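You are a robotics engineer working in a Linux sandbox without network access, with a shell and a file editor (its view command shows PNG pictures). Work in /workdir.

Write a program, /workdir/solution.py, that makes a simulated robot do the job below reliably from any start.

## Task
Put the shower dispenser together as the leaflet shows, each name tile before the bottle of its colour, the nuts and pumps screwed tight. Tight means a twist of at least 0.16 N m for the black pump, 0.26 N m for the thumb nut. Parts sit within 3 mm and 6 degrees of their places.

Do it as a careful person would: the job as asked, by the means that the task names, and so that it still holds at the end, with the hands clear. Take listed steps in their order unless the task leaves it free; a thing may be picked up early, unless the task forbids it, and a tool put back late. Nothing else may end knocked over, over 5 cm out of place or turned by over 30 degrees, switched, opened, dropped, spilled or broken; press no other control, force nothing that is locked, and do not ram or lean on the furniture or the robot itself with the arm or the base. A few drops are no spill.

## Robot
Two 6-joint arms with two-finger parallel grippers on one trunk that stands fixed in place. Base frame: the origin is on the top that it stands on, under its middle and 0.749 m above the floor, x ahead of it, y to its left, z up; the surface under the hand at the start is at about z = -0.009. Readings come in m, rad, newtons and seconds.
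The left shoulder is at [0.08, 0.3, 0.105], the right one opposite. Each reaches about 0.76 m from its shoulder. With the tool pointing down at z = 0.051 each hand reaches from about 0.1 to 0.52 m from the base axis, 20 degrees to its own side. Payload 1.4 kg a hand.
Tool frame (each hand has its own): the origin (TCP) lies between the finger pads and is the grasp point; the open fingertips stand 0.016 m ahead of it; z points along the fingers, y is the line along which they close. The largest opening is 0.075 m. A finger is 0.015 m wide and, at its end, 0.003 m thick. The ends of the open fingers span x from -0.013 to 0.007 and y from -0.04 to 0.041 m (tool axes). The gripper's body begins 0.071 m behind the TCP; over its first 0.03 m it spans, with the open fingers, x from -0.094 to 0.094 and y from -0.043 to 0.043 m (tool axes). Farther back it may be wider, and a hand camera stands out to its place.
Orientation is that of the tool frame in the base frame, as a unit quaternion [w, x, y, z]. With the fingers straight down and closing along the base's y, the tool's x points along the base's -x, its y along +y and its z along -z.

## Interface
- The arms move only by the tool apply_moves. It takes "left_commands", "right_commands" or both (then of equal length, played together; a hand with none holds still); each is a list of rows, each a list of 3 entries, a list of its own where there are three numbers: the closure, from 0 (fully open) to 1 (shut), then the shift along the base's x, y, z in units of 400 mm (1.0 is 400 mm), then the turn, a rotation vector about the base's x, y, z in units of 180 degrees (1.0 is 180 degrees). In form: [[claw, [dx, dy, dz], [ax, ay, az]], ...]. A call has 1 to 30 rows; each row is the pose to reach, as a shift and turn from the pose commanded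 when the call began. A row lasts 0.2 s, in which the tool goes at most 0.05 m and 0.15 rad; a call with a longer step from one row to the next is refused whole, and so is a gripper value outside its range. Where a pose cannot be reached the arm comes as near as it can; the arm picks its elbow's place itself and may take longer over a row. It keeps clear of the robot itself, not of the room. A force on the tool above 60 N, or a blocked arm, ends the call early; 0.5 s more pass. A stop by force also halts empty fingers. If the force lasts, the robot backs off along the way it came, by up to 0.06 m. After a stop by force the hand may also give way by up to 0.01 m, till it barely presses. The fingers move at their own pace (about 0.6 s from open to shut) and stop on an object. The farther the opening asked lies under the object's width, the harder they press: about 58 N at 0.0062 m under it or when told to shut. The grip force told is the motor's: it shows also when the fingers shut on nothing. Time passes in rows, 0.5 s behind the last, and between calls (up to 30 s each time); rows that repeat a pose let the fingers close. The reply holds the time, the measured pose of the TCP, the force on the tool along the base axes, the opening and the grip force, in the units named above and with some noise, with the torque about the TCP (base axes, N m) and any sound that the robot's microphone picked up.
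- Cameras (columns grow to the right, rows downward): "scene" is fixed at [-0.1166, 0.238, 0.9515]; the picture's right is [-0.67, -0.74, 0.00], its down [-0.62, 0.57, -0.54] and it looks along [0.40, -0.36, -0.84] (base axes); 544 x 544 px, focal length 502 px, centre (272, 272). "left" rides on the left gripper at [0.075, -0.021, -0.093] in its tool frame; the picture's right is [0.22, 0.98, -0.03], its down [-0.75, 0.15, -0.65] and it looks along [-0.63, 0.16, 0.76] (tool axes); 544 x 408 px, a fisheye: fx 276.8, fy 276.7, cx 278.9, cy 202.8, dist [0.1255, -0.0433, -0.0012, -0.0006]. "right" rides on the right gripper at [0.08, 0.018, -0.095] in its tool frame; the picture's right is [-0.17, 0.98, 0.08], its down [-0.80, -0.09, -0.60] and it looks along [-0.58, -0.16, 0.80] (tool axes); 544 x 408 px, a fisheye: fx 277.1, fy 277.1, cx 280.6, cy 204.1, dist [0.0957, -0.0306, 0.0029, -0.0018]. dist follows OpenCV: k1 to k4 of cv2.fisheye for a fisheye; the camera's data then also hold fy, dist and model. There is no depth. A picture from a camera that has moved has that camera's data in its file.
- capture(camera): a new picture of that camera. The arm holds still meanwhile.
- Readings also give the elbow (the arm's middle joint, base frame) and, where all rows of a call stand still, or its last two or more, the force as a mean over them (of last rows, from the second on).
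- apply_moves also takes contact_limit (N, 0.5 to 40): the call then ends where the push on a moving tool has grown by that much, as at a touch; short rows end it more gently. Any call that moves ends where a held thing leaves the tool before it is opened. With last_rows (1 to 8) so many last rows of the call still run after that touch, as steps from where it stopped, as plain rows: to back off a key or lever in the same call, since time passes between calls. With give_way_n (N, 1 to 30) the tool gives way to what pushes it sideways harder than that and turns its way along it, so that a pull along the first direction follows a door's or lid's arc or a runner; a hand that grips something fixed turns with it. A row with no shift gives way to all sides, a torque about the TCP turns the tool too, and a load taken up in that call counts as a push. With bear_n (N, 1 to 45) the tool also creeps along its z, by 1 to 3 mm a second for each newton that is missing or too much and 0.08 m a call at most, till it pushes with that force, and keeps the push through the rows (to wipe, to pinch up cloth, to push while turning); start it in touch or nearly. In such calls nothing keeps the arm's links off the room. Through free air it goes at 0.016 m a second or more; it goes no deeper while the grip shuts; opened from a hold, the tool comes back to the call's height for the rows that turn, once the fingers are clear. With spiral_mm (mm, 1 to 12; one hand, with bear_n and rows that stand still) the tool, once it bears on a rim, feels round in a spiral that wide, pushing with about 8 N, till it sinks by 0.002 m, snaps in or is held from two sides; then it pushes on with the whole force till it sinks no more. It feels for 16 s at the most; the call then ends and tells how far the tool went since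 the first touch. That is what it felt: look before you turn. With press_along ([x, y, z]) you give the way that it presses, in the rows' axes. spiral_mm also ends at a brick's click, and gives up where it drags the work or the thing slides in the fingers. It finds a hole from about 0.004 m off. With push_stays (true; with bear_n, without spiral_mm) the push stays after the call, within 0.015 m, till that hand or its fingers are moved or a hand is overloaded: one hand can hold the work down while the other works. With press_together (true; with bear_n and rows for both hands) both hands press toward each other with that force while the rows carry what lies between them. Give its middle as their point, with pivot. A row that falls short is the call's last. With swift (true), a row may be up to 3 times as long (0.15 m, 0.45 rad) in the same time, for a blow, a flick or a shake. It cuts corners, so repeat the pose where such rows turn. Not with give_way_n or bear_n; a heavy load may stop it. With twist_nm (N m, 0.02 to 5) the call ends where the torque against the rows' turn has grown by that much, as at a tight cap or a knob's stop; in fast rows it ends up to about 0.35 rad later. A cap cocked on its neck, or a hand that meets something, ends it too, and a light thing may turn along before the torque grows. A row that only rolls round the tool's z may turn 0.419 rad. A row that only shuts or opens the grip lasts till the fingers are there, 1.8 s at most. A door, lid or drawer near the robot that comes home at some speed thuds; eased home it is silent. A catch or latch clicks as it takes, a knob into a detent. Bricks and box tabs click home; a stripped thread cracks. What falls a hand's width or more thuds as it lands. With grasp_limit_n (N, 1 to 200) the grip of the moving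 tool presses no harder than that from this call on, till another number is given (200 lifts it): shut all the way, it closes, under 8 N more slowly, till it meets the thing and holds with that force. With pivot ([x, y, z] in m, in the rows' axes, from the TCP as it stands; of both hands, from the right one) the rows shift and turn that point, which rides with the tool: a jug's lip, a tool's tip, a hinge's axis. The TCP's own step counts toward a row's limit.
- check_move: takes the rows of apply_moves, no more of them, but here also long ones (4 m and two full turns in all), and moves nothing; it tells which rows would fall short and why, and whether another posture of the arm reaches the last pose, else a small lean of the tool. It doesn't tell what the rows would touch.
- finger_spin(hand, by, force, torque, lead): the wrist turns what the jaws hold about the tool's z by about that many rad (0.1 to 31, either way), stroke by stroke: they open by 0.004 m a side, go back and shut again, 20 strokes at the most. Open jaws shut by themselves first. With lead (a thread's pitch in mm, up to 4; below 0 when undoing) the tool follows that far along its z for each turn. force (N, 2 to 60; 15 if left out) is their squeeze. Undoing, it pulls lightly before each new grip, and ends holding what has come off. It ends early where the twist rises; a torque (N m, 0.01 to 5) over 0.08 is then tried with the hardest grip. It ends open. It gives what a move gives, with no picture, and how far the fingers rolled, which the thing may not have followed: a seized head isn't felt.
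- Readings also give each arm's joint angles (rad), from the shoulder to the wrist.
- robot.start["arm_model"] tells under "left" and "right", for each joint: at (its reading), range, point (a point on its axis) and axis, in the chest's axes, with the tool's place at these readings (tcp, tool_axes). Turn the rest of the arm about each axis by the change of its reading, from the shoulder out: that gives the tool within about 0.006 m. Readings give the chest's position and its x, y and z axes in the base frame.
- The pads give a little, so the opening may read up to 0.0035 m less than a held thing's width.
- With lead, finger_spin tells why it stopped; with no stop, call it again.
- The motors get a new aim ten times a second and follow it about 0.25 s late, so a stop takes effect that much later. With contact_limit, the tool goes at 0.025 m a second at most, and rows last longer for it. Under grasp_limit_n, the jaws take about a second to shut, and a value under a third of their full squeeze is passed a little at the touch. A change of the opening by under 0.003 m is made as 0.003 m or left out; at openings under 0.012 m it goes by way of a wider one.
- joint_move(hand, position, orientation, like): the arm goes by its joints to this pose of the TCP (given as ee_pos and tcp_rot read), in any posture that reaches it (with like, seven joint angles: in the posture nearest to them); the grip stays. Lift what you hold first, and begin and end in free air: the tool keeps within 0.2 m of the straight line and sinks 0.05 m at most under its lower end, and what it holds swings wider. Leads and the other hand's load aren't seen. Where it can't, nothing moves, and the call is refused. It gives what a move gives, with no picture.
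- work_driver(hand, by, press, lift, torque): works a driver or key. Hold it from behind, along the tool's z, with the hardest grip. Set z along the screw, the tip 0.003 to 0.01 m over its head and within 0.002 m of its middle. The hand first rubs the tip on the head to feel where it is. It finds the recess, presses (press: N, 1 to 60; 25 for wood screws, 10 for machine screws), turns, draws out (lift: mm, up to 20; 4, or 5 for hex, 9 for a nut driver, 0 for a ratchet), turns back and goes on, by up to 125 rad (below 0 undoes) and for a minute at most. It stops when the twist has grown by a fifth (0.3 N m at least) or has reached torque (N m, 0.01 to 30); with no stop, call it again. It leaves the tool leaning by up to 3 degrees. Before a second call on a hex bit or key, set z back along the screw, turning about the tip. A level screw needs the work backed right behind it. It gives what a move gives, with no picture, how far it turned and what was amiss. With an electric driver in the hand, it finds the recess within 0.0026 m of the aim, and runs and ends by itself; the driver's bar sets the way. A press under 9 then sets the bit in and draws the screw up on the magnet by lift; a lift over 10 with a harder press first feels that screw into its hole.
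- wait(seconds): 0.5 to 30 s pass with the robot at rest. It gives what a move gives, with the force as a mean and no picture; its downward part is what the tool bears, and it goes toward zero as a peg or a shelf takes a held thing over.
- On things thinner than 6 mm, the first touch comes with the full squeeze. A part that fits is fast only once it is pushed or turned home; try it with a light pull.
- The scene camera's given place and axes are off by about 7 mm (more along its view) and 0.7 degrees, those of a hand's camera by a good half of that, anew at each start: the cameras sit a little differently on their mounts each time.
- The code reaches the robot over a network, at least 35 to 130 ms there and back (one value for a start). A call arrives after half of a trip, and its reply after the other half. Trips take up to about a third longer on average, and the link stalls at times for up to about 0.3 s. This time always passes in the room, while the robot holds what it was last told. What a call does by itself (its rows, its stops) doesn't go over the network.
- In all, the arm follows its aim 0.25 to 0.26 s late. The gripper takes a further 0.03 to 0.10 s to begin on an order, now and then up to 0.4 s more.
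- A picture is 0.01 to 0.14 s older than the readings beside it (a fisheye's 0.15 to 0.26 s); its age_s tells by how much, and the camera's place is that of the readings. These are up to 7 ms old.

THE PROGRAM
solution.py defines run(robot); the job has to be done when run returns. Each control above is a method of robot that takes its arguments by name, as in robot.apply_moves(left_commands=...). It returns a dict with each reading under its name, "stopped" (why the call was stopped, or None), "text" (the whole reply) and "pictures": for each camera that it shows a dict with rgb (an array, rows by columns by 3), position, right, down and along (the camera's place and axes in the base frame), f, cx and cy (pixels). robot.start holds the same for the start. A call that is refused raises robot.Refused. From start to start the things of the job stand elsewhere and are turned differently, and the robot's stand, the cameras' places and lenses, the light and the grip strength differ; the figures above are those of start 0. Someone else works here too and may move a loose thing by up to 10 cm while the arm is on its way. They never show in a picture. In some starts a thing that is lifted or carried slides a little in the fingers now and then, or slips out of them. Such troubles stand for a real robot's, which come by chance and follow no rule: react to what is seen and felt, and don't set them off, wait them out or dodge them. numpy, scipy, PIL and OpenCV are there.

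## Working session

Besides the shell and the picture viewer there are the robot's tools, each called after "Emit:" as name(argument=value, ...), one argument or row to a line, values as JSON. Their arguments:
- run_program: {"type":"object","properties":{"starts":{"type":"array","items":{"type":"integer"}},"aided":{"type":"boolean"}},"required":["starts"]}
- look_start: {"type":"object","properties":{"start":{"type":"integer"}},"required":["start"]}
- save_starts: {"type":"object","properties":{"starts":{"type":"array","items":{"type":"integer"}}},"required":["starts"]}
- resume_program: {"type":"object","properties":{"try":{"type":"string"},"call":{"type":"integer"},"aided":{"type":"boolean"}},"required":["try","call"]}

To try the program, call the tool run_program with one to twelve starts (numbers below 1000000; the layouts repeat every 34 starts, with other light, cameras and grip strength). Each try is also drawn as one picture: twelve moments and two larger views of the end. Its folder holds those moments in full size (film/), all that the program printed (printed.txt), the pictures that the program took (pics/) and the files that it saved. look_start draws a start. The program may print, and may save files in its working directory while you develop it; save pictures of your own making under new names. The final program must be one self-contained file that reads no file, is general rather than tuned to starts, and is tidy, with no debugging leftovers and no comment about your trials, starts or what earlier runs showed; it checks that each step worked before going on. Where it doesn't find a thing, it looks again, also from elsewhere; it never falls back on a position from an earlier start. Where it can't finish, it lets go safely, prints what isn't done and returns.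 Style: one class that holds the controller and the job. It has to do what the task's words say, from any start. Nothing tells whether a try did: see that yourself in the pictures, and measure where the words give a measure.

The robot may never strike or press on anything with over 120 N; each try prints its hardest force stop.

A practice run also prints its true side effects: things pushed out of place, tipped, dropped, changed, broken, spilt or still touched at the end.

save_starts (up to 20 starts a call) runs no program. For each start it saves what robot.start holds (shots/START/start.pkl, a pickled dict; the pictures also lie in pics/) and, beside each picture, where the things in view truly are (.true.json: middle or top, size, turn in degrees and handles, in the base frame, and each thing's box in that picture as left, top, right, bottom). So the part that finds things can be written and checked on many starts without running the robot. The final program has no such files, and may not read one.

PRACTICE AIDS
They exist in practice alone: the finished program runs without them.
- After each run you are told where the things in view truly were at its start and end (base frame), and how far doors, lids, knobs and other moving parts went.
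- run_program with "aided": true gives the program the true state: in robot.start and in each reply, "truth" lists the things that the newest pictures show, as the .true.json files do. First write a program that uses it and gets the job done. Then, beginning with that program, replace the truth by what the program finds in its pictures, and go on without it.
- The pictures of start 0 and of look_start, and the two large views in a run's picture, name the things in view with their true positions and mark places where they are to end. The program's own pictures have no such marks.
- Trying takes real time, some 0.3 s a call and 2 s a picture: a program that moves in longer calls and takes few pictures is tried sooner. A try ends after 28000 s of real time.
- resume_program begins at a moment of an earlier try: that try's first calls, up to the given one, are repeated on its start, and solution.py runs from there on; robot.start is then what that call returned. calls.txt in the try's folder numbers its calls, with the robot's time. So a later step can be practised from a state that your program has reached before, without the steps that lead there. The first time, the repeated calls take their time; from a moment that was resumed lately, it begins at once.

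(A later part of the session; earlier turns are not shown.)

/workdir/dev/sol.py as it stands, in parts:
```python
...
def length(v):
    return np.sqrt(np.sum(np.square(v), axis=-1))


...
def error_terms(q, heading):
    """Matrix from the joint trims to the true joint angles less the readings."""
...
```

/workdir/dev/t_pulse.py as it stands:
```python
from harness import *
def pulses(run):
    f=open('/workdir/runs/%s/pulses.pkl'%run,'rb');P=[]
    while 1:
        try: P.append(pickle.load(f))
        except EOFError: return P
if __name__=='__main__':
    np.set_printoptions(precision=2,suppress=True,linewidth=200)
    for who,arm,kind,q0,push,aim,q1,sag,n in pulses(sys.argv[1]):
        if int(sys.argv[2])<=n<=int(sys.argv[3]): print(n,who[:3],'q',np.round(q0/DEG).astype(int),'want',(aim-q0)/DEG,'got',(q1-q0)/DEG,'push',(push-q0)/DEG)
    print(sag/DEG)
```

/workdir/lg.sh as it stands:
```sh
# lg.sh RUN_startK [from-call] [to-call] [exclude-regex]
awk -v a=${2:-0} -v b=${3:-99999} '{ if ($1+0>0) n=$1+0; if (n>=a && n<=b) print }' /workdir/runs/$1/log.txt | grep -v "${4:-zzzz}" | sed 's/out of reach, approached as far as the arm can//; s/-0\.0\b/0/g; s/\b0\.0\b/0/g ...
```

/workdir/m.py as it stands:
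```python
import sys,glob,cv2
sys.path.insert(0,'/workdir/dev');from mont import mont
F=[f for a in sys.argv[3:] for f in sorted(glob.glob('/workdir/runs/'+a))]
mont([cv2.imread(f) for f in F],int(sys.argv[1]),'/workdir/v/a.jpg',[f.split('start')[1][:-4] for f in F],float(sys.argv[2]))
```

```bash
cd /workdir/dev && cat > t_pulse2.py <<'E'
from t_pulse import *
np.set_printoptions(precision=2,suppress=True,linewidth=200)
for j in (1,3,4):
  print('JOINT',j)
  for k in (0,16,3):
    P=[p for p in pulses('034_start%d'%k) if p[0]=='settle']
    # group consecutive by part kind & posture
    G=[];
    for p in P:
        if G and G[-1][-1][2]==p[2] and length(G[-1][-1][3]-p[3])<.15: G[-1].append(p)
        else: G.append([p])
    for g in G:
        R=np.array([(np.sign(aim[j]-q0[j]),(push[j]-sag[j]-q1[j])/DEG,(q1[j]-q0[j])/DEG) for who,arm,kind,q0,push,aim,q1,sag,n in g if abs(aim[j]-q0[j])>1e-5]).reshape(-1,3)
        if len(R)<5: continue
        o=''
        for s in (-1,1):
            m=(R[:,0]==s)&(R[:,2]*s>.13);st=(R[:,0]==s)&~m
            o+=' | %+d moved %2d %5.2f+-%.2f stuck %2d max %5.2f'%(s,m.sum(),R[m,1].mean() if m.any() else 0,R[m,1].std() if m.any() else 0,st.sum(),s*(s*R[st,1]).max() if st.any() else 0)
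        print('%2d %4d %-6s sag %5.2f load %5.2f'%(k,g[0][-1],g[0][2],g[0][7][j]/DEG,error_terms(g[0][3],0)[j,5+j]),o)
E
python t_pulse2.py
```

```text
JOINT 1
 0  190 bottle sag  0.74 load 12.20  | -1 moved  2 -2.23+-0.04 stuck  0 max  0.00 | +1 moved  1  1.05+-0.00 stuck 15 max  1.75
 0  238 bottle sag  0.75 load 12.18  | -1 moved  0  0.00+-0.00 stuck  0 max  0.00 | +1 moved  4  1.24+-0.35 stuck 11 max  1.97
 0  285 bar    sag  0.27 load  5.36  | -1 moved  3 -1.64+-0.16 stuck  1 max -1.87 | +1 moved  4  0.68+-0.10 stuck  0 max  0.00
 0  363 nut    sag  0.06 load  4.91  | -1 moved  1 -1.42+-0.00 stuck  0 max  0.00 | +1 moved  2  0.93+-0.03 stuck  3 max  1.09
 0  487        sag  0.00 load  6.11  | -1 moved  0  0.00+-0.00 stuck  0 max  0.00 | +1 moved  0  0.00+-0.00 stuck  9 max  2.19
 0  773        sag  0.00 load 11.42  | -1 moved  2 -1.16+-0.14 stuck  1 max -1.59 | +1 moved  0  0.00+-0.00 stuck  2 max  1.97
 0  782        sag  0.00 load 11.59  | -1 moved  5 -1.15+-0.25 stuck  0 max  0.00 | +1 moved  0  0.00+-0.00 stuck  2 max  2.34
 0  835        sag  0.00 load 10.80  | -1 moved  2  0.29+-0.22 stuck  0 max  0.00 | +1 moved  0  0.00+-0.00 stuck  3 max  2.58
 0  865        sag  0.00 load 10.37  | -1 moved  0  0.00+-0.00 stuck  0 max  0.00 | +1 moved  1  2.47+-0.00 stuck  8 max  2.33
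 0  882 pump   sag  0.03 load  0.09  | -1 moved  1 -0.11+-0.00 stuck  0 max  0.00 | +1 moved  5  1.33+-0.07 stuck  0 max  0.00
 0  909 pump   sag  0.03 load  0.86  | -1 moved  0  0.00+-0.00 stuck  2 max -3.03 | +1 moved  5 -1.31+-0.85 stuck  0 max  0.00
 0  916 pump   sag  0.03 load  2.18  | -1 moved  8 -1.24+-0.38 stuck  3 max -1.55 | +1 moved  2  0.81+-0.22 stuck  1 max  1.67
 0 1087 pump   sag  0.03 load  2.22  | -1 moved  9 -1.83+-0.49 stuck  4 max -1.88 | +1 moved  0  0.00+-0.00 stuck  0 max  0.00
 0 1220        sag  0.00 load 10.80  | -1 moved  0  0.00+-0.00 stuck  0 max  0.00 | +1 moved  2  1.52+-0.02 stuck  4 max  1.83
 0 1414 tile   sag  0.02 load  2.52  | -1 moved  5 -1.05+-0.14 stuck  5 max -1.33 | +1 moved  6  0.69+-0.15 stuck  2 max  1.03
 0 1515 tile   sag  0.01 load  3.13  | -1 moved  1 -1.33+-0.00 stuck  2 max -1.51 | +1 moved  2  0.69+-0.07 stuck  0 max  0.00
 0 1555 tile   sag  0.01 load  3.49  | -1 moved  2 -1.39+-0.11 stuck  0 max  0.00 | +1 moved  3  0.56+-0.07 stuck  0 max  0.00
16  141 bottle sag  0.45 load  6.50  | -1 moved  0  0.00+-0.00 stuck  0 max  0.00 | +1 moved  2  0.73+-0.01 stuck  6 max  0.85
16  241 bar    sag  0.26 load  3.94  | -1 moved  4 -1.47+-0.11 stuck  0 max  0.00 | +1 moved  4  0.76+-0.07 stuck  0 max  0.00
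16  328 nut    sag  0.08 load  7.75  | -1 moved  0  0.00+-0.00 stuck  4 max -1.53 | +1 moved  1  0.89+-0.00 stuck  0 max  0.00
16  390 nut    sag  0.04 load  1.39  | -1 moved  5 -1.10+-0.11 stuck  0 max  0.00 | +1 moved  6  0.27+-0.10 stuck  0 max  0.00
16  670        sag  0.00 load  5.17  | -1 moved  0  0.00+-0.00 stuck  0 max  0.00 | +1 moved  2  1.70+-0.04 stuck  7 max  1.87
16  715        sag  0.00 load  6.56  | -1 moved  0  0.00+-0.00 stuck  0 max  0.00 | +1 moved  0  0.00+-0.00 stuck  6 max  1.68
16  745        sag  0.00 load  4.60  | -1 moved  0  0.00+-0.00 stuck  0 max  0.00 | +1 moved  1  2.17+-0.00 stuck  8 max  2.19
16  768        sag  0.00 load 11.23  | -1 moved  3 -0.15+-0.14 stuck  0 max  0.00 | +1 moved  0  0.00+-0.00 stuck  3 max  2.73
16  792        sag  0.00 load 11.31  | -1 moved  5 -0.17+-0.33 stuck  0 max  0.00 | +1 moved  0  0.00+-0.00 stuck  1 max  1.62
16  863 pump   sag  0.08 load 11.56  | -1 moved 13 -2.28+-0.17 stuck 12 max -2.72 | +1 moved  4  1.41+-0.08 stuck  3 max  1.81
16 1073        sag  0.00 load  5.72  | -1 moved  0  0.00+-0.00 stuck  0 max  0.00 | +1 moved  1  1.80+-0.00 stuck  8 max  1.72
16 1089 pump   sag  0.02 load  1.86  | -1 moved  0  0.00+-0.00 stuck  0 max  0.00 | +1 moved  6  0.55+-0.14 stuck  1 max  0.91
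16 1115 pump   sag  0.02 load  1.95  | -1 moved  0  0.00+-0.00 stuck  0 max  0.00 | +1 moved 29  1.55+-0.24 stuck 34 max  1.98
16 1252 pump   sag  0.02 load  2.07  | -1 moved  3 -0.72+-0.37 stuck  0 max  0.00 | +1 moved  2  0.62+-0.03 stuck  0 max  0.00
16 1368 tile   sag  0.01 load  2.35  | -1 moved  2 -1.09+-0.09 stuck  2 max -1.28 | +1 moved  1  1.03+-0.00 stuck  0 max  0.00
 3  176 bottle sag  0.56 load  8.93  | -1 moved  0  0.00+-0.00 stuck  0 max  0.00 | +1 moved  2  1.16+-0.01 stuck  8 max  1.47
 3  209 bottle sag  0.64 load  9.95  | -1 moved 21 -1.73+-0.27 stuck  5 max -2.14 | +1 moved  4  1.17+-0.21 stuck 128 max  1.69
JOINT 3
 0  141 bottle sag -0.00 load  0.23  | -1 moved  2 -1.49+-0.18 stuck  2 max -1.48 | +1 moved  1  1.32+-0.00 stuck  0 max  0.00
 0  190 bottle sag  0.22 load  0.75  | -1 moved  4 -1.02+-0.16 stuck  0 max  0.00 | +1 moved  6  0.85+-0.31 stuck  5 max  1.38
 0  285 bar    sag  0.00 load -0.04  | -1 moved  2 -1.45+-0.20 stuck  1 max -1.66 | +1 moved  4  1.35+-0.09 stuck  0 max  0.00
 0  487        sag -0.00 load -0.45  | -1 moved  0  0.00+-0.00 stuck  9 max -2.87 | +1 moved  0  0.00+-0.00 stuck  0 max  0.00
 0  865        sag  0.00 load  0.01  | -1 moved  4 -1.75+-0.25 stuck  2 max -2.03 | +1 moved  0  0.00+-0.00 stuck  0 max  0.00
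 0  909 pump   sag  0.04 load  1.38  | -1 moved  0  0.00+-0.00 stuck  0 max  0.00 | +1 moved  0  0.00+-0.00 stuck  5 max  9.22
 0  916 pump   sag  0.03 load  1.23  | -1 moved  3 -1.12+-0.20 stuck  5 max -2.00 | +1 moved  6  2.32+-0.40 stuck 27 max  4.67
 0 1061 pump   sag  0.03 load  1.30  | -1 moved  1 -0.65+-0.00 stuck  0 max  0.00 | +1 moved  2  2.77+-0.59 stuck  2 max  2.47
 0 1087 pump   sag  0.03 load  1.23  | -1 moved  0  0.00+-0.00 stuck  0 max  0.00 | +1 moved 11  2.76+-0.86 stuck  6 max  2.75
 0 1414 tile   sag  0.01 load  0.73  | -1 moved  7 -1.59+-0.11 stuck  6 max -1.80 | +1 moved  2  1.53+-0.08 stuck  0 max  0.00
16  241 bar    sag  0.09 load  0.18  | -1 moved  2 -1.43+-0.13 stuck 14 max -1.93 | +1 moved  3  1.23+-0.01 stuck  0 max  0.00
16  374        sag  0.00 load  0.53  | -1 moved  0  0.00+-0.00 stuck  9 max -3.16 | +1 moved  0  0.00+-0.00 stuck  0 max  0.00
16  670        sag  0.00 load  0.67  | -1 moved  3 -1.60+-0.09 stuck  0 max  0.00 | +1 moved  3  1.40+-0.19 stuck  0 max  0.00
16  715        sag  0.00 load  0.09  | -1 moved  0  0.00+-0.00 stuck  5 max -2.16 | +1 moved  0  0.00+-0.00 stuck  0 max  0.00
16  745        sag  0.00 load  0.87  | -1 moved  3 -1.45+-0.09 stuck  0 max  0.00 | +1 moved  2  1.48+-0.16 stuck  1 max  1.95
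16  863 pump   sag  0.05 load  1.48  | -1 moved 12 -1.58+-0.23 stuck  2 max -1.24 | +1 moved 17  1.60+-0.33 stuck  0 max  0.00
16 1115 pump   sag  0.00 load  0.02  | -1 moved  6 -2.61+-0.47 stuck 46 max -3.43 | +1 moved  2  0.95+-0.07 stuck  0 max  0.00
16 1286        sag  0.00 load  0.57  | -1 moved  0  0.00+-0.00 stuck  9 max -2.42 | +1 moved  0  0.00+-0.00 stuck  0 max  0.00
16 1326        sag  0.00 load  0.64  | -1 moved  0  0.00+-0.00 stuck  0 max  0.00 | +1 moved  0  0.00+-0.00 stuck  5 max  2.38
 3  209 bottle sag  0.15 load  0.33  | -1 moved 23 -1.33+-0.28 stuck 13 max -1.83 | +1 moved 41  0.99+-0.39 stuck 26 max  2.28
JOINT 4
 0  190 bottle sag -0.27 load -0.15  | -1 moved  5 -1.01+-0.13 stuck  4 max -1.43 | +1 moved  2  1.02+-0.06 stuck  0 max  0.00
 0  238 bottle sag -0.24 load -0.14  | -1 moved  2 -1.11+-0.09 stuck  2 max -1.18 | +1 moved  3  0.83+-0.11 stuck  0 max  0.00
 0  285 bar    sag  0.38 load  0.04  | -1 moved  3 -1.71+-0.07 stuck  5 max -1.81 | +1 moved  0  0.00+-0.00 stuck  0 max  0.00
 0  487        sag  0.00 load  0.39  | -1 moved  0  0.00+-0.00 stuck  9 max -2.08 | +1 moved  0  0.00+-0.00 stuck  0 max  0.00
 0  713        sag  0.00 load  0.35  | -1 moved  1 -0.37+-0.00 stuck  0 max  0.00 | +1 moved  1  1.46+-0.00 stuck  3 max  1.59
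 0  782        sag  0.00 load  0.44  | -1 moved  4 -0.16+-0.06 stuck  0 max  0.00 | +1 moved  1  2.07+-0.00 stuck  0 max  0.00
 0  806        sag  0.00 load  0.05  | -1 moved  0  0.00+-0.00 stuck  4 max -1.68 | +1 moved  1  0.65+-0.00 stuck  0 max  0.00
 0  835        sag -0.00 load -0.00  | -1 moved  1 -1.83+-0.00 stuck  5 max -1.74 | +1 moved  0  0.00+-0.00 stuck  0 max  0.00
 0  865        sag -0.00 load -0.14  | -1 moved  1  0.09+-0.00 stuck  0 max  0.00 | +1 moved  2  2.62+-0.14 stuck  6 max  2.54
 0  916 pump   sag  0.06 load  0.19  | -1 moved  4 -1.60+-0.33 stuck  5 max -2.04 | +1 moved 10  1.28+-0.35 stuck  6 max  1.87
 0 1087 pump   sag  0.06 load  0.19  | -1 moved  1 -1.40+-0.00 stuck  0 max  0.00 | +1 moved  6  1.07+-0.18 stuck  3 max  1.69
 0 1220        sag -0.00 load -0.11  | -1 moved  3 -1.03+-0.03 stuck  1 max -1.26 | +1 moved  1  0.99+-0.00 stuck  1 max  1.33
 0 1414 tile   sag -0.02 load -0.18  | -1 moved  6 -0.93+-0.13 stuck  2 max -1.34 | +1 moved  0  0.00+-0.00 stuck  6 max  1.36
16  141 bottle sag -0.11 load -0.12  | -1 moved  2 -0.88+-0.10 stuck  3 max -1.05 | +1 moved  1  1.11+-0.00 stuck  0 max  0.00
16  241 bar    sag -0.81 load -0.24  | -1 moved  4 -0.46+-0.05 stuck  9 max -0.50 | +1 moved  1  1.96+-0.00 stuck  1 max  2.07
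16  768        sag  0.00 load  0.40  | -1 moved  3 -0.95+-0.05 stuck  1 max -1.19 | +1 moved  3  1.12+-0.02 stuck  2 max  1.38
16  863 pump   sag -0.01 load -0.05  | -1 moved 10 -1.14+-0.11 stuck  1 max -1.28 | +1 moved 10  1.10+-0.12 stuck  0 max  0.00
16 1073        sag -0.00 load -0.33  | -1 moved  1 -2.20+-0.00 stuck  8 max -2.25 | +1 moved  0  0.00+-0.00 stuck  0 max  0.00
16 1089 pump   sag  0.19 load  0.54  | -1 moved  1 -2.41+-0.00 stuck  5 max -2.70 | +1 moved  0  0.00+-0.00 stuck  0 max  0.00
16 1115 pump   sag  0.19 load  0.55  | -1 moved  4 -2.54+-0.12 stuck 55 max -2.79 | +1 moved  5  0.32+-0.23 stuck  0 max  0.00
16 1252 pump   sag  0.19 load  0.55  | -1 moved  0  0.00+-0.00 stuck  0 max  0.00 | +1 moved  3  1.24+-0.11 stuck  3 max  1.19
16 1326        sag  0.00 load  0.25  | -1 moved  1 -1.30+-0.00 stuck  1 max -1.39 | +1 moved  3  1.31+-0.28 stuck  0 max  0.00
16 1368 tile   sag  0.07 load  0.37  | -1 moved  2 -1.27+-0.09 stuck  0 max  0.00 | +1 moved  1  1.05+-0.00 stuck  2 max  1.24
 3  176 bottle sag -0.13 load -0.12  | -1 moved  3 -1.03+-0.07 stuck  1 max -1.14 | +1 moved  1  0.91+-0.00 stuck  0 max  0.00
 3  209 bottle sag  1.33 load  0.32  | -1 moved  2 -2.01+-0.55 stuck  1 max -2.60 | +1 moved 29  0.97+-0.16 stuck 206 max  1.51
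```

```bash
cd /workdir && python m.py 2 1 '034_start3/o_0208*' '034_start3/o_0230*' '034_start3/o_0327*' 2>&1 | tail -2; ./lg.sh 034_start3 164 232 "settle" | head -40; ./lg.sh 034_start3 323 380 | head -40
```

```text
164 t401 stand2 0.79 n561 [-0.4 1.1 -0.8 | -0.1 0.2 0.2] z -0.9
164 t401 SEATED teal bottle (1 1) foot 8 yaw -90 tilt 0 want foot 8
164 t401 TAKE bottle left cost 1.3 lean -20 w50 [0.252 0.369 0.001] 
168 t412 refit1 bottle 0.74 [0.5 0.7 0 | 0 0 -1.9] true off 2 tilt 0/0
172 t419 width 49.7 of 49.7
175 t428 stand1 0.85 n111 [1.5 1.8 1.0 | 0.1 -0.2 -0.1] z 0.1
175 t428 held 0.79 [0 0.6 0.8 | -0.3 -0.1 0.1]
175 t428 OVER kin 38.5 [5.8 -3.2 36.5 | 0.2 -1.6 0] orange bottle (4 -5) foot 44 yaw 91 tilt 2
177 t429 stand1 0.84 n116 [-0.9 -0.6 0.3 | 0 0.1 -0.1] z 0.4
177 t429 held 0.73 [-0.4 0.2 0.3 | -0.1 -0.3 0]
177 t429 OVER kin 32.3 [2.3 1.5 31.8 | 1.1 -0.6 -0.1] orange bottle (1 -0) foot 39 yaw 91 tilt 1
189 t446 stand1 0.82 n103 [0.1 -0.8 0.3 | 0 0 -0.1] z 0.8
189 t446 held 0.71 [-0.2 -0.1 0 | 0 -0.2 -0.1]
189 t446 OVER kin 14.3 [0.3 -0.2 14.0 | -0.1 0.5 0.7] orange bottle (1 -0) foot 22 yaw 92 tilt 1
189 t446 PECK bottle mouth 20.9 1 True
197 t462 stand2 0.82 n640 [-0.4 0.1 -0.6 | 0 0 0.1] z 0.2
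197 t462 SEATED orange bottle (0 -1) foot 8 yaw 91 tilt 0 want foot 8
197 t462 TAKE bottle left cost 2.8 lean 30 w50 [0.437 0.287 0.001] 
201 t477 refit1 bottle 0.70 [-0.5 -0.1 0.4 | 0 0 -0.5] true off 4 tilt 0/0
204 t483 width 49.7 of 49.7
208 t500 stand1 0.76 n255 [0 -1.1 0.8 | 0 -0.1 0] z 1.0
208 t500 held 0.79 [1.1 -2.6 -1.7 | 0.6 0 1.3]
208 t500 OVER kin 44.2 [-1.7 4.3 45.3 | 1.1 0 -0.4] cream bottle (0 2) foot 50 yaw 91 tilt 1
218 t513 stand1 0.75 n260 [0.5 -0.4 1.1 | -0.1 -0.1 0.1] z 2.0
218 t513 held 0.76 [0.3 -0.5 -0.3 | -0.1 0 0.4]
218 t513 OVER kin 29.9 [-1.3 0.9 29.3 | -0.3 0.7 -0.1] cream bottle (2 0) foot 34 yaw 92 tilt 0
230 t530 stand1 0.73 n264 [-0.1 1.0 -0.4 | 0.1 0 0.2] z 1.6
230 t530 held 0.77 [0 -0.3 -0.1 | 0 0 0.3]
230 t530 OVER kin 23.5 [3.1 5.6 24.0 | 0.8 -0.1 0.4] cream bottle (5 4) foot 28 yaw 92 tilt 1
327 t676 stand1 0.77 n248 [-0.2 0 0.3 | 0 0 0] z 0.9
327 t676 stand1 0.71 n165 [0.2 -0.2 -0.8 | 0 0.3 0.2] z 0.1
327 t676 held 0.75 [-1.4 3.4 2.6 | -0.4 0.4 -1.7]
327 t676 OVER kin 35.6 [7.4 5.6 32.6 | 3.3 -3.3 1.3] cream bottle (4 1) foot 38 yaw 92 tilt 4
336 t690 settle 9 [5.8 -5.9 4.9 | -2.2 -3.2 1.3] -> [2.2 1.6 2.6 | 0 -2.3 0.1]
338 t690 stand1 0.75 n244 [0.3 0 0 | 0 0 0.1] z 0.9
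338 t690 stand1 0.69 n172 [0.1 -0.2 -1.0 | -0.1 0.2 0.1] z -0.1
338 t690 held 0.74 [0 0.2 0 | 0 0 -0.2]
338 t690 OVER kin 30.4 [-0.2 2.4 30.3 | 2.6 -1.1 0.3] cream bottle (-1 -2) foot 37 yaw 91 tilt 3
347 t703 settle 9 [2.2 1.1 5.4 | -0.5 -2.5 0.3] -> [1.4 -0.1 4.2 | -0.4 -2.3 -0.2]
351 t707 stand1 0.75 n253 [0.5 -0.6 0.6 | -0.1 -0.1 0.2] z 1.5
351 t707 stand1 0.68 n162 [-0.3 0.5 -1.3 | 0.1 0.3 0.1] z 0.2
351 t707 held 0.80 [0.7 0.2 -1.2 | -0.2 -0.2 -0.1]
351 t707 OVER kin 21.0 [0.8 3.4 21.7 | 2.6 -0.8 -0.1] cream bottle (0 -1) foot 27 yaw 91 tilt 3
361 t722 settle 9 [2.6 -0.7 -3.2 | -0.1 -2.5 -0.1] -> [1.6 0.5 2.3 | -0.4 -2.5 -0.1]
365 t726 stand1 0.75 n249 [0 0.2 -0.1 | 0 0 0.1] z 1.5
365 t726 stand1 0.69 n166 [-0.1 0.4 -1.1 | 0 0.3 0.2] z 0.3
365 t726 held 0.79 [0.2 0.4 -0.3 | -0.2 -0.1 -0.1]
365 t726 OVER kin 21.7 [0.9 6.9 22.2 | 3.6 -1.3 0.1] cream bottle (0 1) foot 26 yaw 91 tilt 4
375 t742 settle 9 [9.4 1.2 -1.9 | -0.4 -3.9 0.2] -> [1.5 0.5 2.0 | -1.2 -2.0 -0.6]
379 t746 stand1 0.74 n251 [0.1 0.3 -0.5 | 0 0 0.2] z 1.0
379 t746 stand1 0.67 n166 [0 0.2 -0.8 | 0.1 0.2 0] z 0.2
379 t746 held 0.73 [-0.6 -0.4 0.8 | 0.2 0.1 0]
379 t746 OVER kin 20.8 [0.7 2.1 20.3 | 2.7 -1.5 -0.4] cream bottle (0 -2) foot 26 yaw 90 tilt 3
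```

View /workdir/v/a.jpg

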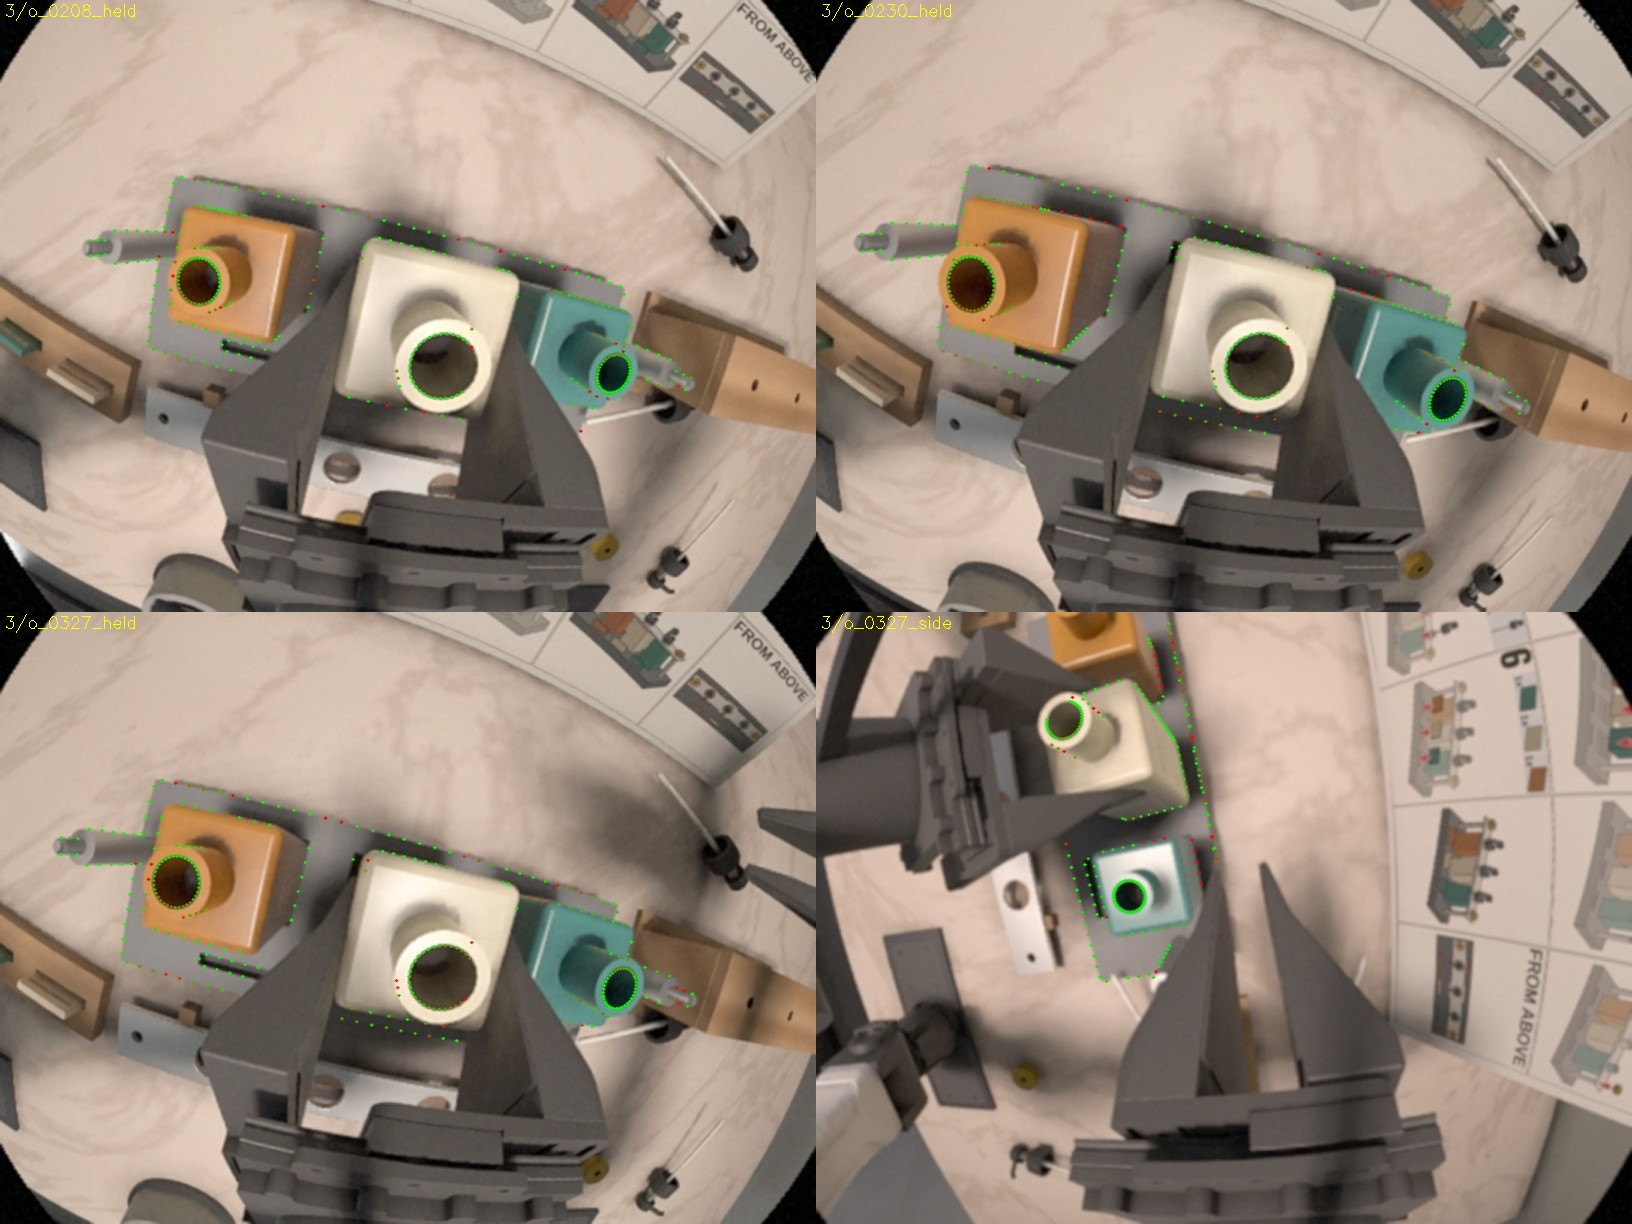

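```bash
cd /workdir
./lg.sh 034_start0 857 975 "stand1\|held" | head -50; echo; ./lg.sh 034_start16 847 930 "stand1" | head -50
```

```text
857 t1734 refit3 pump 0.45 [-4.6 1.0 -12.9 | -7.0 10.4 -0.9] true off 7 tilt 101/92
857 t1734 TAKE pump right cost 3.6 lean -80 w33 [ 0.423 -0.012  0.013] 
860 t1738 refit1 pump 0.46 [-1.5 -2.3 0.1 | 0 0 -1.4] true off 4 tilt 101/92
863 t1742 settle 3 [-3.4 0.9 6.4 | 1.4 1.2 1.7] -> [-1.4 1.5 6.0 | 2.3 0.6 0.3]
873 t1757 settle 9 [-3.0 -1.0 7.8 | 1.4 0.7 -0.1] -> [-2.3 0.8 0.2 | 2.5 1.2 0.3]
874 t1758 width 32.7 of 33.4
881 t1775 OVER kin 119.7 [-3.5 -9.6 118.3 | -4.3 6.7 6.4] black pump (-10 -6) foot 165 yaw 231 tilt 8
890 t1788 settle 9 [-16.3 13.7 10.1 | 5.5 6.1 6.5] -> [0.2 -1.3 1.8 | 0.1 3.4 -0.6]
892 t1788 OVER kin 110.8 [3.8 1.8 111.1 | -2.0 1.0 -0.6] black pump (-1 7) foot 157 yaw 224 tilt 2
892 t1788 settle 0 [0.3 -1.4 0 | -0.3 4.2 -0.5] -> [0.3 -1.4 0 | -0.3 4.2 -0.5]
896 t1793 OVER kin 97.6 [0 9.8 97.6 | -2.8 -1.4 -0.9] black pump (-4 14) foot 143 yaw 224 tilt 3
896 t1793 PECK pump mouth 102.3 1 True
908 t1819 OVER kin 22.0 [0 -2.4 19.6 | -0.2 -0.6 -0.5] black pump (-4 5) foot 68 yaw 224 tilt 1
   #917 apply_moves right hand : row 1 (row 1: joint 4 at its end (1 is at the shoulder); short by 0.004 m and 0.017 rad)
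918 t1832 settle 10 [-1.7 0.3 4.7 | -1.1 1.2 -0.6] -> [-1.0 -1.4 1.8 | -1.9 -2.2 -8.7]
   FORCE 18 call 920
922 t1836 OVER kin 9.7 [-0.8 0.9 13.3 | 1.8 -1.8 -7.7] black pump (-3 11) foot 61 yaw 216 tilt 4
932 t1850 settle 9 [0.7 0.2 1.3 | -1.9 -1.4 -7.9] -> [0 -0.5 0.3 | -1.0 -1.8 -8.5]
   FORCE 17 call 933
   FORCE 24 call 934
936 t1854 OVER kin 11.3 [0.1 0.6 13.0 | 2.4 -1.3 -8.7] black pump (-3 11) foot 60 yaw 215 tilt 3
946 t1869 settle 9 [2.6 0.1 2.1 | -1.2 -2.3 -8.9] -> [0.3 -0.1 0.8 | -1.3 -1.7 -9.4]
   FORCE 17 call 947
   FORCE 24 call 948
950 t1873 OVER kin 12.5 [-1.3 1.0 12.3 | 2.0 -0.9 -9.7] black pump (-4 11) foot 60 yaw 214 tilt 3
960 t1887 settle 9 [0 2.3 1.5 | -0.7 -1.7 -9.8] -> [0.2 0 0.4 | -1.1 -1.2 -10.3]
   FORCE 17 call 961
   FORCE 18 call 962
964 t1891 OVER kin 13.0 [2.3 2.7 11.3 | 1.6 -1.0 -11.3] black pump (-2 12) foot 59 yaw 212 tilt 2
974 t1906 settle 9 [3.7 -4.1 -0.3 | -1.1 -1.1 -11.4] -> [0.1 -0.2 -0.7 | -0.6 -0.9 -11.5]
   FORCE 17 call 975
   FORCE 22 call 976

847 t1737 refit3 pump 0.54 [0.9 -0.2 -0.7 | 0.2 -1.2 -0.2] true off 1 tilt 101/101
847 t1737 TAKE pump right cost 4.5 lean -88 w29 [ 0.264 -0.229  0.016] 
851 t1750 refit1 pump 0.50 [0.1 1.0 -0.5 | 0 0 0.4] true off 2 tilt 101/101
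852 t1751 settle 1 [-3.0 -1.1 -1.5 | -0.2 0.7 0.1] -> [0.3 -0.6 -0.6 | 0.2 -0.2 -0.1]
854 t1755 settle 1 [-2.5 -0.1 0 | 0.2 0.7 0.4] -> [-0.2 -0.5 0.3 | 0.2 0.4 -0.1]
855 t1756 width 28.0 of 29.1
862 t1777 held 0.57 [-0.1 0.4 -3.5 | -0.1 -1.1 -0.3]
862 t1777 OVER kin 104.6 [0.3 -4.2 103.5 | 0.8 -0.4 0.2] black pump (-7 -7) foot 147 yaw -66 tilt 1
863 t1779 settle 1 [-2.6 -1.5 7.4 | -0.8 -0.8 0.2] -> [-0.9 -1.1 -0.4 | -0.7 -0.9 -1.2]
865 t1779 held 0.61 [1.1 -0.3 1.5 | -0.1 0.6 0.1]
865 t1779 OVER kin 95.8 [0.7 -1.3 94.7 | 0.4 -0.3 -1.1] black pump (-6 -5) foot 139 yaw -67 tilt 0
865 t1779 settle 0 [-0.3 -1.0 -2.7 | -1.0 -0.3 -1.1] -> [-0.3 -1.0 -2.7 | -1.0 -0.3 -1.1]
869 t1783 held 0.56 [-0.5 -0.3 1.4 | 0.1 -0.8 0]
869 t1783 OVER kin 86.7 [1.7 -1.3 88.1 | 1.1 -0.3 -1.2] black pump (-5 -6) foot 132 yaw -67 tilt 0
871 t1787 settle 1 [-0.3 -4.0 -7.3 | -0.5 -1.0 -1.2] -> [0.4 -0.6 -3.1 | 0.9 -1.3 -1.2]
875 t1791 held 0.60 [0.4 0.2 -0.9 | 0.1 0.4 0]
875 t1791 OVER kin 85.5 [0.4 -1.6 85.4 | 1.4 1.0 -1.4] black pump (-7 -4) foot 129 yaw -67 tilt 1
885 t1806 settle 9 [4.0 3.1 -10.4 | 0.7 -0.9 -1.4] -> [-1.0 0 -6.5 | -0.6 -0.8 -0.6]
889 t1810 held 0.60 [-0.5 -0.1 0.6 | 0 0.2 -0.1]
889 t1810 OVER kin 85.7 [1.1 -5.5 86.0 | 0.9 0 -0.8] black pump (-5 -9) foot 130 yaw -66 tilt 0
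892 t1815 settle 2 [-7.6 -0.6 -10.3 | -0.3 -0.7 -0.9] -> [0.2 -1.1 -2.8 | -0.1 -1.0 -0.1]
896 t1819 held 0.57 [-0.7 0.3 -1.2 | -0.1 -0.2 -0.1]
896 t1819 OVER kin 90.9 [6.4 2.4 90.5 | 1.7 0.5 0] black pump (-1 -0) foot 133 yaw -66 tilt 1
899 t1824 settle 2 [10.2 -9.7 -7.2 | 0.1 -1.3 -0.1] -> [-0.7 -1.4 -0.9 | 0.5 -1.9 2.4]
903 t1828 held 0.58 [-0.2 -0.3 0.6 | -0.3 -0.1 0.1]
903 t1828 OVER kin 87.8 [-6.2 -6.2 89.2 | 2.3 0.6 2.8] black pump (-12 -10) foot 132 yaw -63 tilt 1
906 t1833 settle 2 [-3.2 12.7 -6.9 | 0.6 -2.0 2.8] -> [0.1 0.8 0.4 | 0.3 -2.0 -0.4]
910 t1837 held 0.54 [-0.4 -0.3 1.4 | -0.4 -0.1 0]
910 t1837 OVER kin 87.8 [4.3 -6.3 88.3 | 2.5 0.4 -0.1] black pump (-1 -9) foot 130 yaw -66 tilt 1
913 t1842 settle 2 [-7.8 -8.0 -7.9 | 0.5 -2.0 -0.1] -> [-1.2 -0.2 -1.6 | 0.5 -1.8 0]
917 t1846 held 0.58 [0.1 0.5 -1.7 | -0.3 -0.1 -0.3]
917 t1846 OVER kin 86.3 [-1.0 4.0 85.6 | 2.3 0.3 0.2] black pump (-7 1) foot 128 yaw -66 tilt 1
920 t1851 settle 2 [14.4 2.4 -11.2 | 0.2 -1.9 0.2] -> [-0.6 -1.0 -0.8 | -0.9 -1.8 0.9]
924 t1855 held 0.54 [0.2 -0.3 0.4 | -0.2 0.2 0.2]
924 t1855 OVER kin 89.5 [-3.1 -9.2 89.3 | 1.7 -0.3 1.1] black pump (-9 -13) foot 132 yaw -65 tilt 1
925 t1858 PECK pump mouth 89.3 8 False
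925 t1858 RETRY pump
930 t1869 held 0.66 [-0.3 0.2 -0.7 | -0.1 1.3 0.1]
930 t1869 OVER kin 98.6 [-4.9 -9.0 98.4 | 0.4 -0.2 1.1] black pump (-11 -12) foot 141 yaw -65 tilt 1
```

```bash
cd /workdir && python m.py 2 1 '034_start0/o_0950*' '034_start16/o_115*' 2>&1 | tail -2;  ./lg.sh 034_start16 1064 1275 "stand1\|held" | head -70
```

```text
1064 t2064 refit3 pump 0.54 [-4.3 3.2 -0.3 | -56.5 -83.8 13.9] true off 4 tilt 101/100
1064 t2064 TAKE pump left cost 2.9 lean 60 w29 [ 0.114 -0.04   0.016] 
1068 t2076 refit1 pump 0.56 [0.4 -1.2 0.3 | 0 0 -0.1] true off 5 tilt 101/100
1071 t2080 settle 3 [-3.1 2.4 3.8 | -0.3 0.9 0.2] -> [-1.5 1.6 0.2 | -0.2 0.7 -0.2]
1081 t2095 settle 9 [-2.6 -1.1 4.9 | -1.2 0.7 -0.7] -> [-1.0 -0.7 2.3 | -0.7 0.3 -0.4]
1082 t2096 width 28.0 of 29.1
1088 t2111 OVER kin 103.7 [0.5 -2.5 104.9 | -2.0 -0.7 0.3] black pump (-6 -5) foot 147 yaw -65 tilt 2
1095 t2121 settle 7 [-4.0 -3.6 8.9 | 0.8 3.2 0.3] -> [-0.8 0.1 2.2 | -0.2 1.3 9.7]
1097 t2121 OVER kin 98.3 [-4.2 -1.2 98.1 | -0.4 -1.8 9.7] black pump (-10 -4) foot 140 yaw -56 tilt 2
1097 t2121 settle 0 [-1.1 0.4 0.8 | 0.4 1.8 9.7] -> [-1.1 0.4 0.8 | 0.4 1.8 9.7]
1101 t2126 OVER kin 83.0 [3.1 1.5 82.4 | -2.0 3.3 9.9] black pump (-4 -3) foot 125 yaw -56 tilt 4
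1101 t2126 PECK pump mouth 89.3 1 True
1114 t2155 OVER kin 19.3 [-0.2 -1.5 21.6 | -0.9 -0.4 -0.1] black pump (-8 -5) foot 63 yaw -65 tilt 1
1123 t2168 settle 9 [-1.2 -0.6 8.4 | 0.5 1.6 -0.1] -> [-1.7 0.9 -0.1 | 0.4 0.6 5.4]
1127 t2172 OVER kin 10.6 [-0.1 -0.9 10.5 | -0.5 1.1 5.3] black pump (-9 -3) foot 51 yaw -60 tilt 3
1137 t2187 settle 9 [-2.6 0.3 3.8 | 1.0 1.3 5.4] -> [-1.5 0.9 0.9 | 0.4 0.1 8.7]
1141 t2191 OVER kin 10.6 [0.8 0.1 10.8 | 0.2 1.2 9.0] black pump (-8 -2) foot 51 yaw -56 tilt 3
1151 t2205 settle 9 [0.7 0.7 3.3 | 1.1 0.4 9.0] -> [-1.1 0.4 1.4 | 0.1 0.7 11.0]
1155 t2209 OVER kin 10.8 [1.1 -1.7 10.0 | -0.2 1.4 10.9] black pump (-8 -4) foot 51 yaw -55 tilt 4
1165 t2224 settle 9 [-3.7 0 2.5 | 1.1 1.0 11.0] -> [-1.3 0.5 0.1 | 0.3 0.2 12.3]
1169 t2228 OVER kin 10.1 [1.2 2.3 11.1 | 1.7 1.0 12.5] black pump (-8 -2) foot 51 yaw -53 tilt 3
1179 t2243 settle 9 [2.8 -1.4 2.5 | 1.5 -0.8 12.6] -> [-1.4 0.1 -0.4 | -0.1 0.1 14.8]
1183 t2247 OVER kin 11.2 [-0.6 -0.6 10.1 | 1.2 -0.2 14.6] black pump (-9 -4) foot 51 yaw -51 tilt 2
1193 t2262 settle 9 [-0.9 2.9 3.4 | -0.5 -1.0 14.6] -> [-1.5 0.6 1.0 | 0.2 0.3 14.7]
1197 t2266 OVER kin 10.6 [3.1 -1.9 11.1 | -0.7 1.3 14.4] black pump (-7 -6) foot 52 yaw -51 tilt 4
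1207 t2281 settle 9 [-3.2 -4.1 3.4 | 0.6 1.3 14.4] -> [-1.0 -0.3 0.2 | -0.1 0.5 17.0]
1211 t2285 OVER kin 10.8 [1.9 2.1 10.6 | 0.8 0.1 16.5] black pump (-8 -2) foot 51 yaw -49 tilt 3
1221 t2300 settle 9 [4.2 -1.1 1.9 | 0.2 -0.2 16.5] -> [0.1 -0.6 0.4 | -0.1 0.4 17.9]
1225 t2304 OVER kin 10.6 [2.5 -1.5 10.8 | -0.3 0.4 17.5] black pump (-7 -6) foot 52 yaw -48 tilt 4
1226 t2306 PECK pump mouth 9.4 8 False
1226 t2306 RETRY pump
   #1227 apply_moves left hand : row 7 (row 7: joint 4 at its end (1 is at the shoulder); short by 0.008 m and 0.017 rad)
1232 t2313 OVER kin 66.9 [3.9 0.1 66.1 | 0.3 -1.5 17.3] black pump (-6 -4) foot 108 yaw -48 tilt 2
1235 t2317 settle 3 [3.1 -6.0 -30.1 | 0.4 1.1 17.3] -> [-0.8 1.1 0.4 | -1.2 1.0 12.3]
1237 t2317 OVER kin 96.5 [-7.6 -0.4 95.5 | -0.1 -2.3 12.9] black pump (-16 -4) foot 139 yaw -53 tilt 1
1238 t2319 settle 1 [-0.7 3.3 -1.9 | -0.1 1.5 12.9] -> [0.7 0 1.9 | -0.3 0.5 11.9]
1242 t2323 OVER kin 72.0 [8.0 2.3 72.6 | -0.4 2.7 11.1] black pump (-2 -2) foot 114 yaw -54 tilt 5
1242 t2323 PECK pump mouth 89.3 1 True
1251 t2344 OVER kin 14.4 [0.8 0.9 15.1 | 0.6 -0.3 0.1] black pump (-9 -2) foot 56 yaw -65 tilt 2
1254 t2348 settle 3 [1.5 -0.9 1.8 | 1.0 0.2 0.1] -> [0.2 0 -1.0 | 0.4 0.4 0.8]
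1258 t2352 OVER kin 10.8 [2.0 3.0 11.1 | 3.1 0.7 1.0] black pump (-8 2) foot 52 yaw -65 tilt 4
1261 t2357 settle 2 [3.1 -1.8 -0.3 | 2.2 -2.2 1.0] -> [0.1 -0.1 -0.6 | 1.1 -1.3 1.0]
1265 t2361 OVER kin 10.5 [2.5 3.4 10.5 | 2.7 1.3 0.3] black pump (-8 2) foot 51 yaw -65 tilt 5
1268 t2367 settle 2 [5.4 -1.4 -0.9 | 3.0 -1.6 0.3] -> [-0.1 -0.2 0 | 0.3 -0.6 0.1]
1272 t2371 OVER kin 3.4 [2.5 1.6 3.5 | 3.0 1.3 -0.1] black pump (-8 1) foot 44 yaw -65 tilt 5
1272 t2371 PECK pump mouth 9.4 3 True
```

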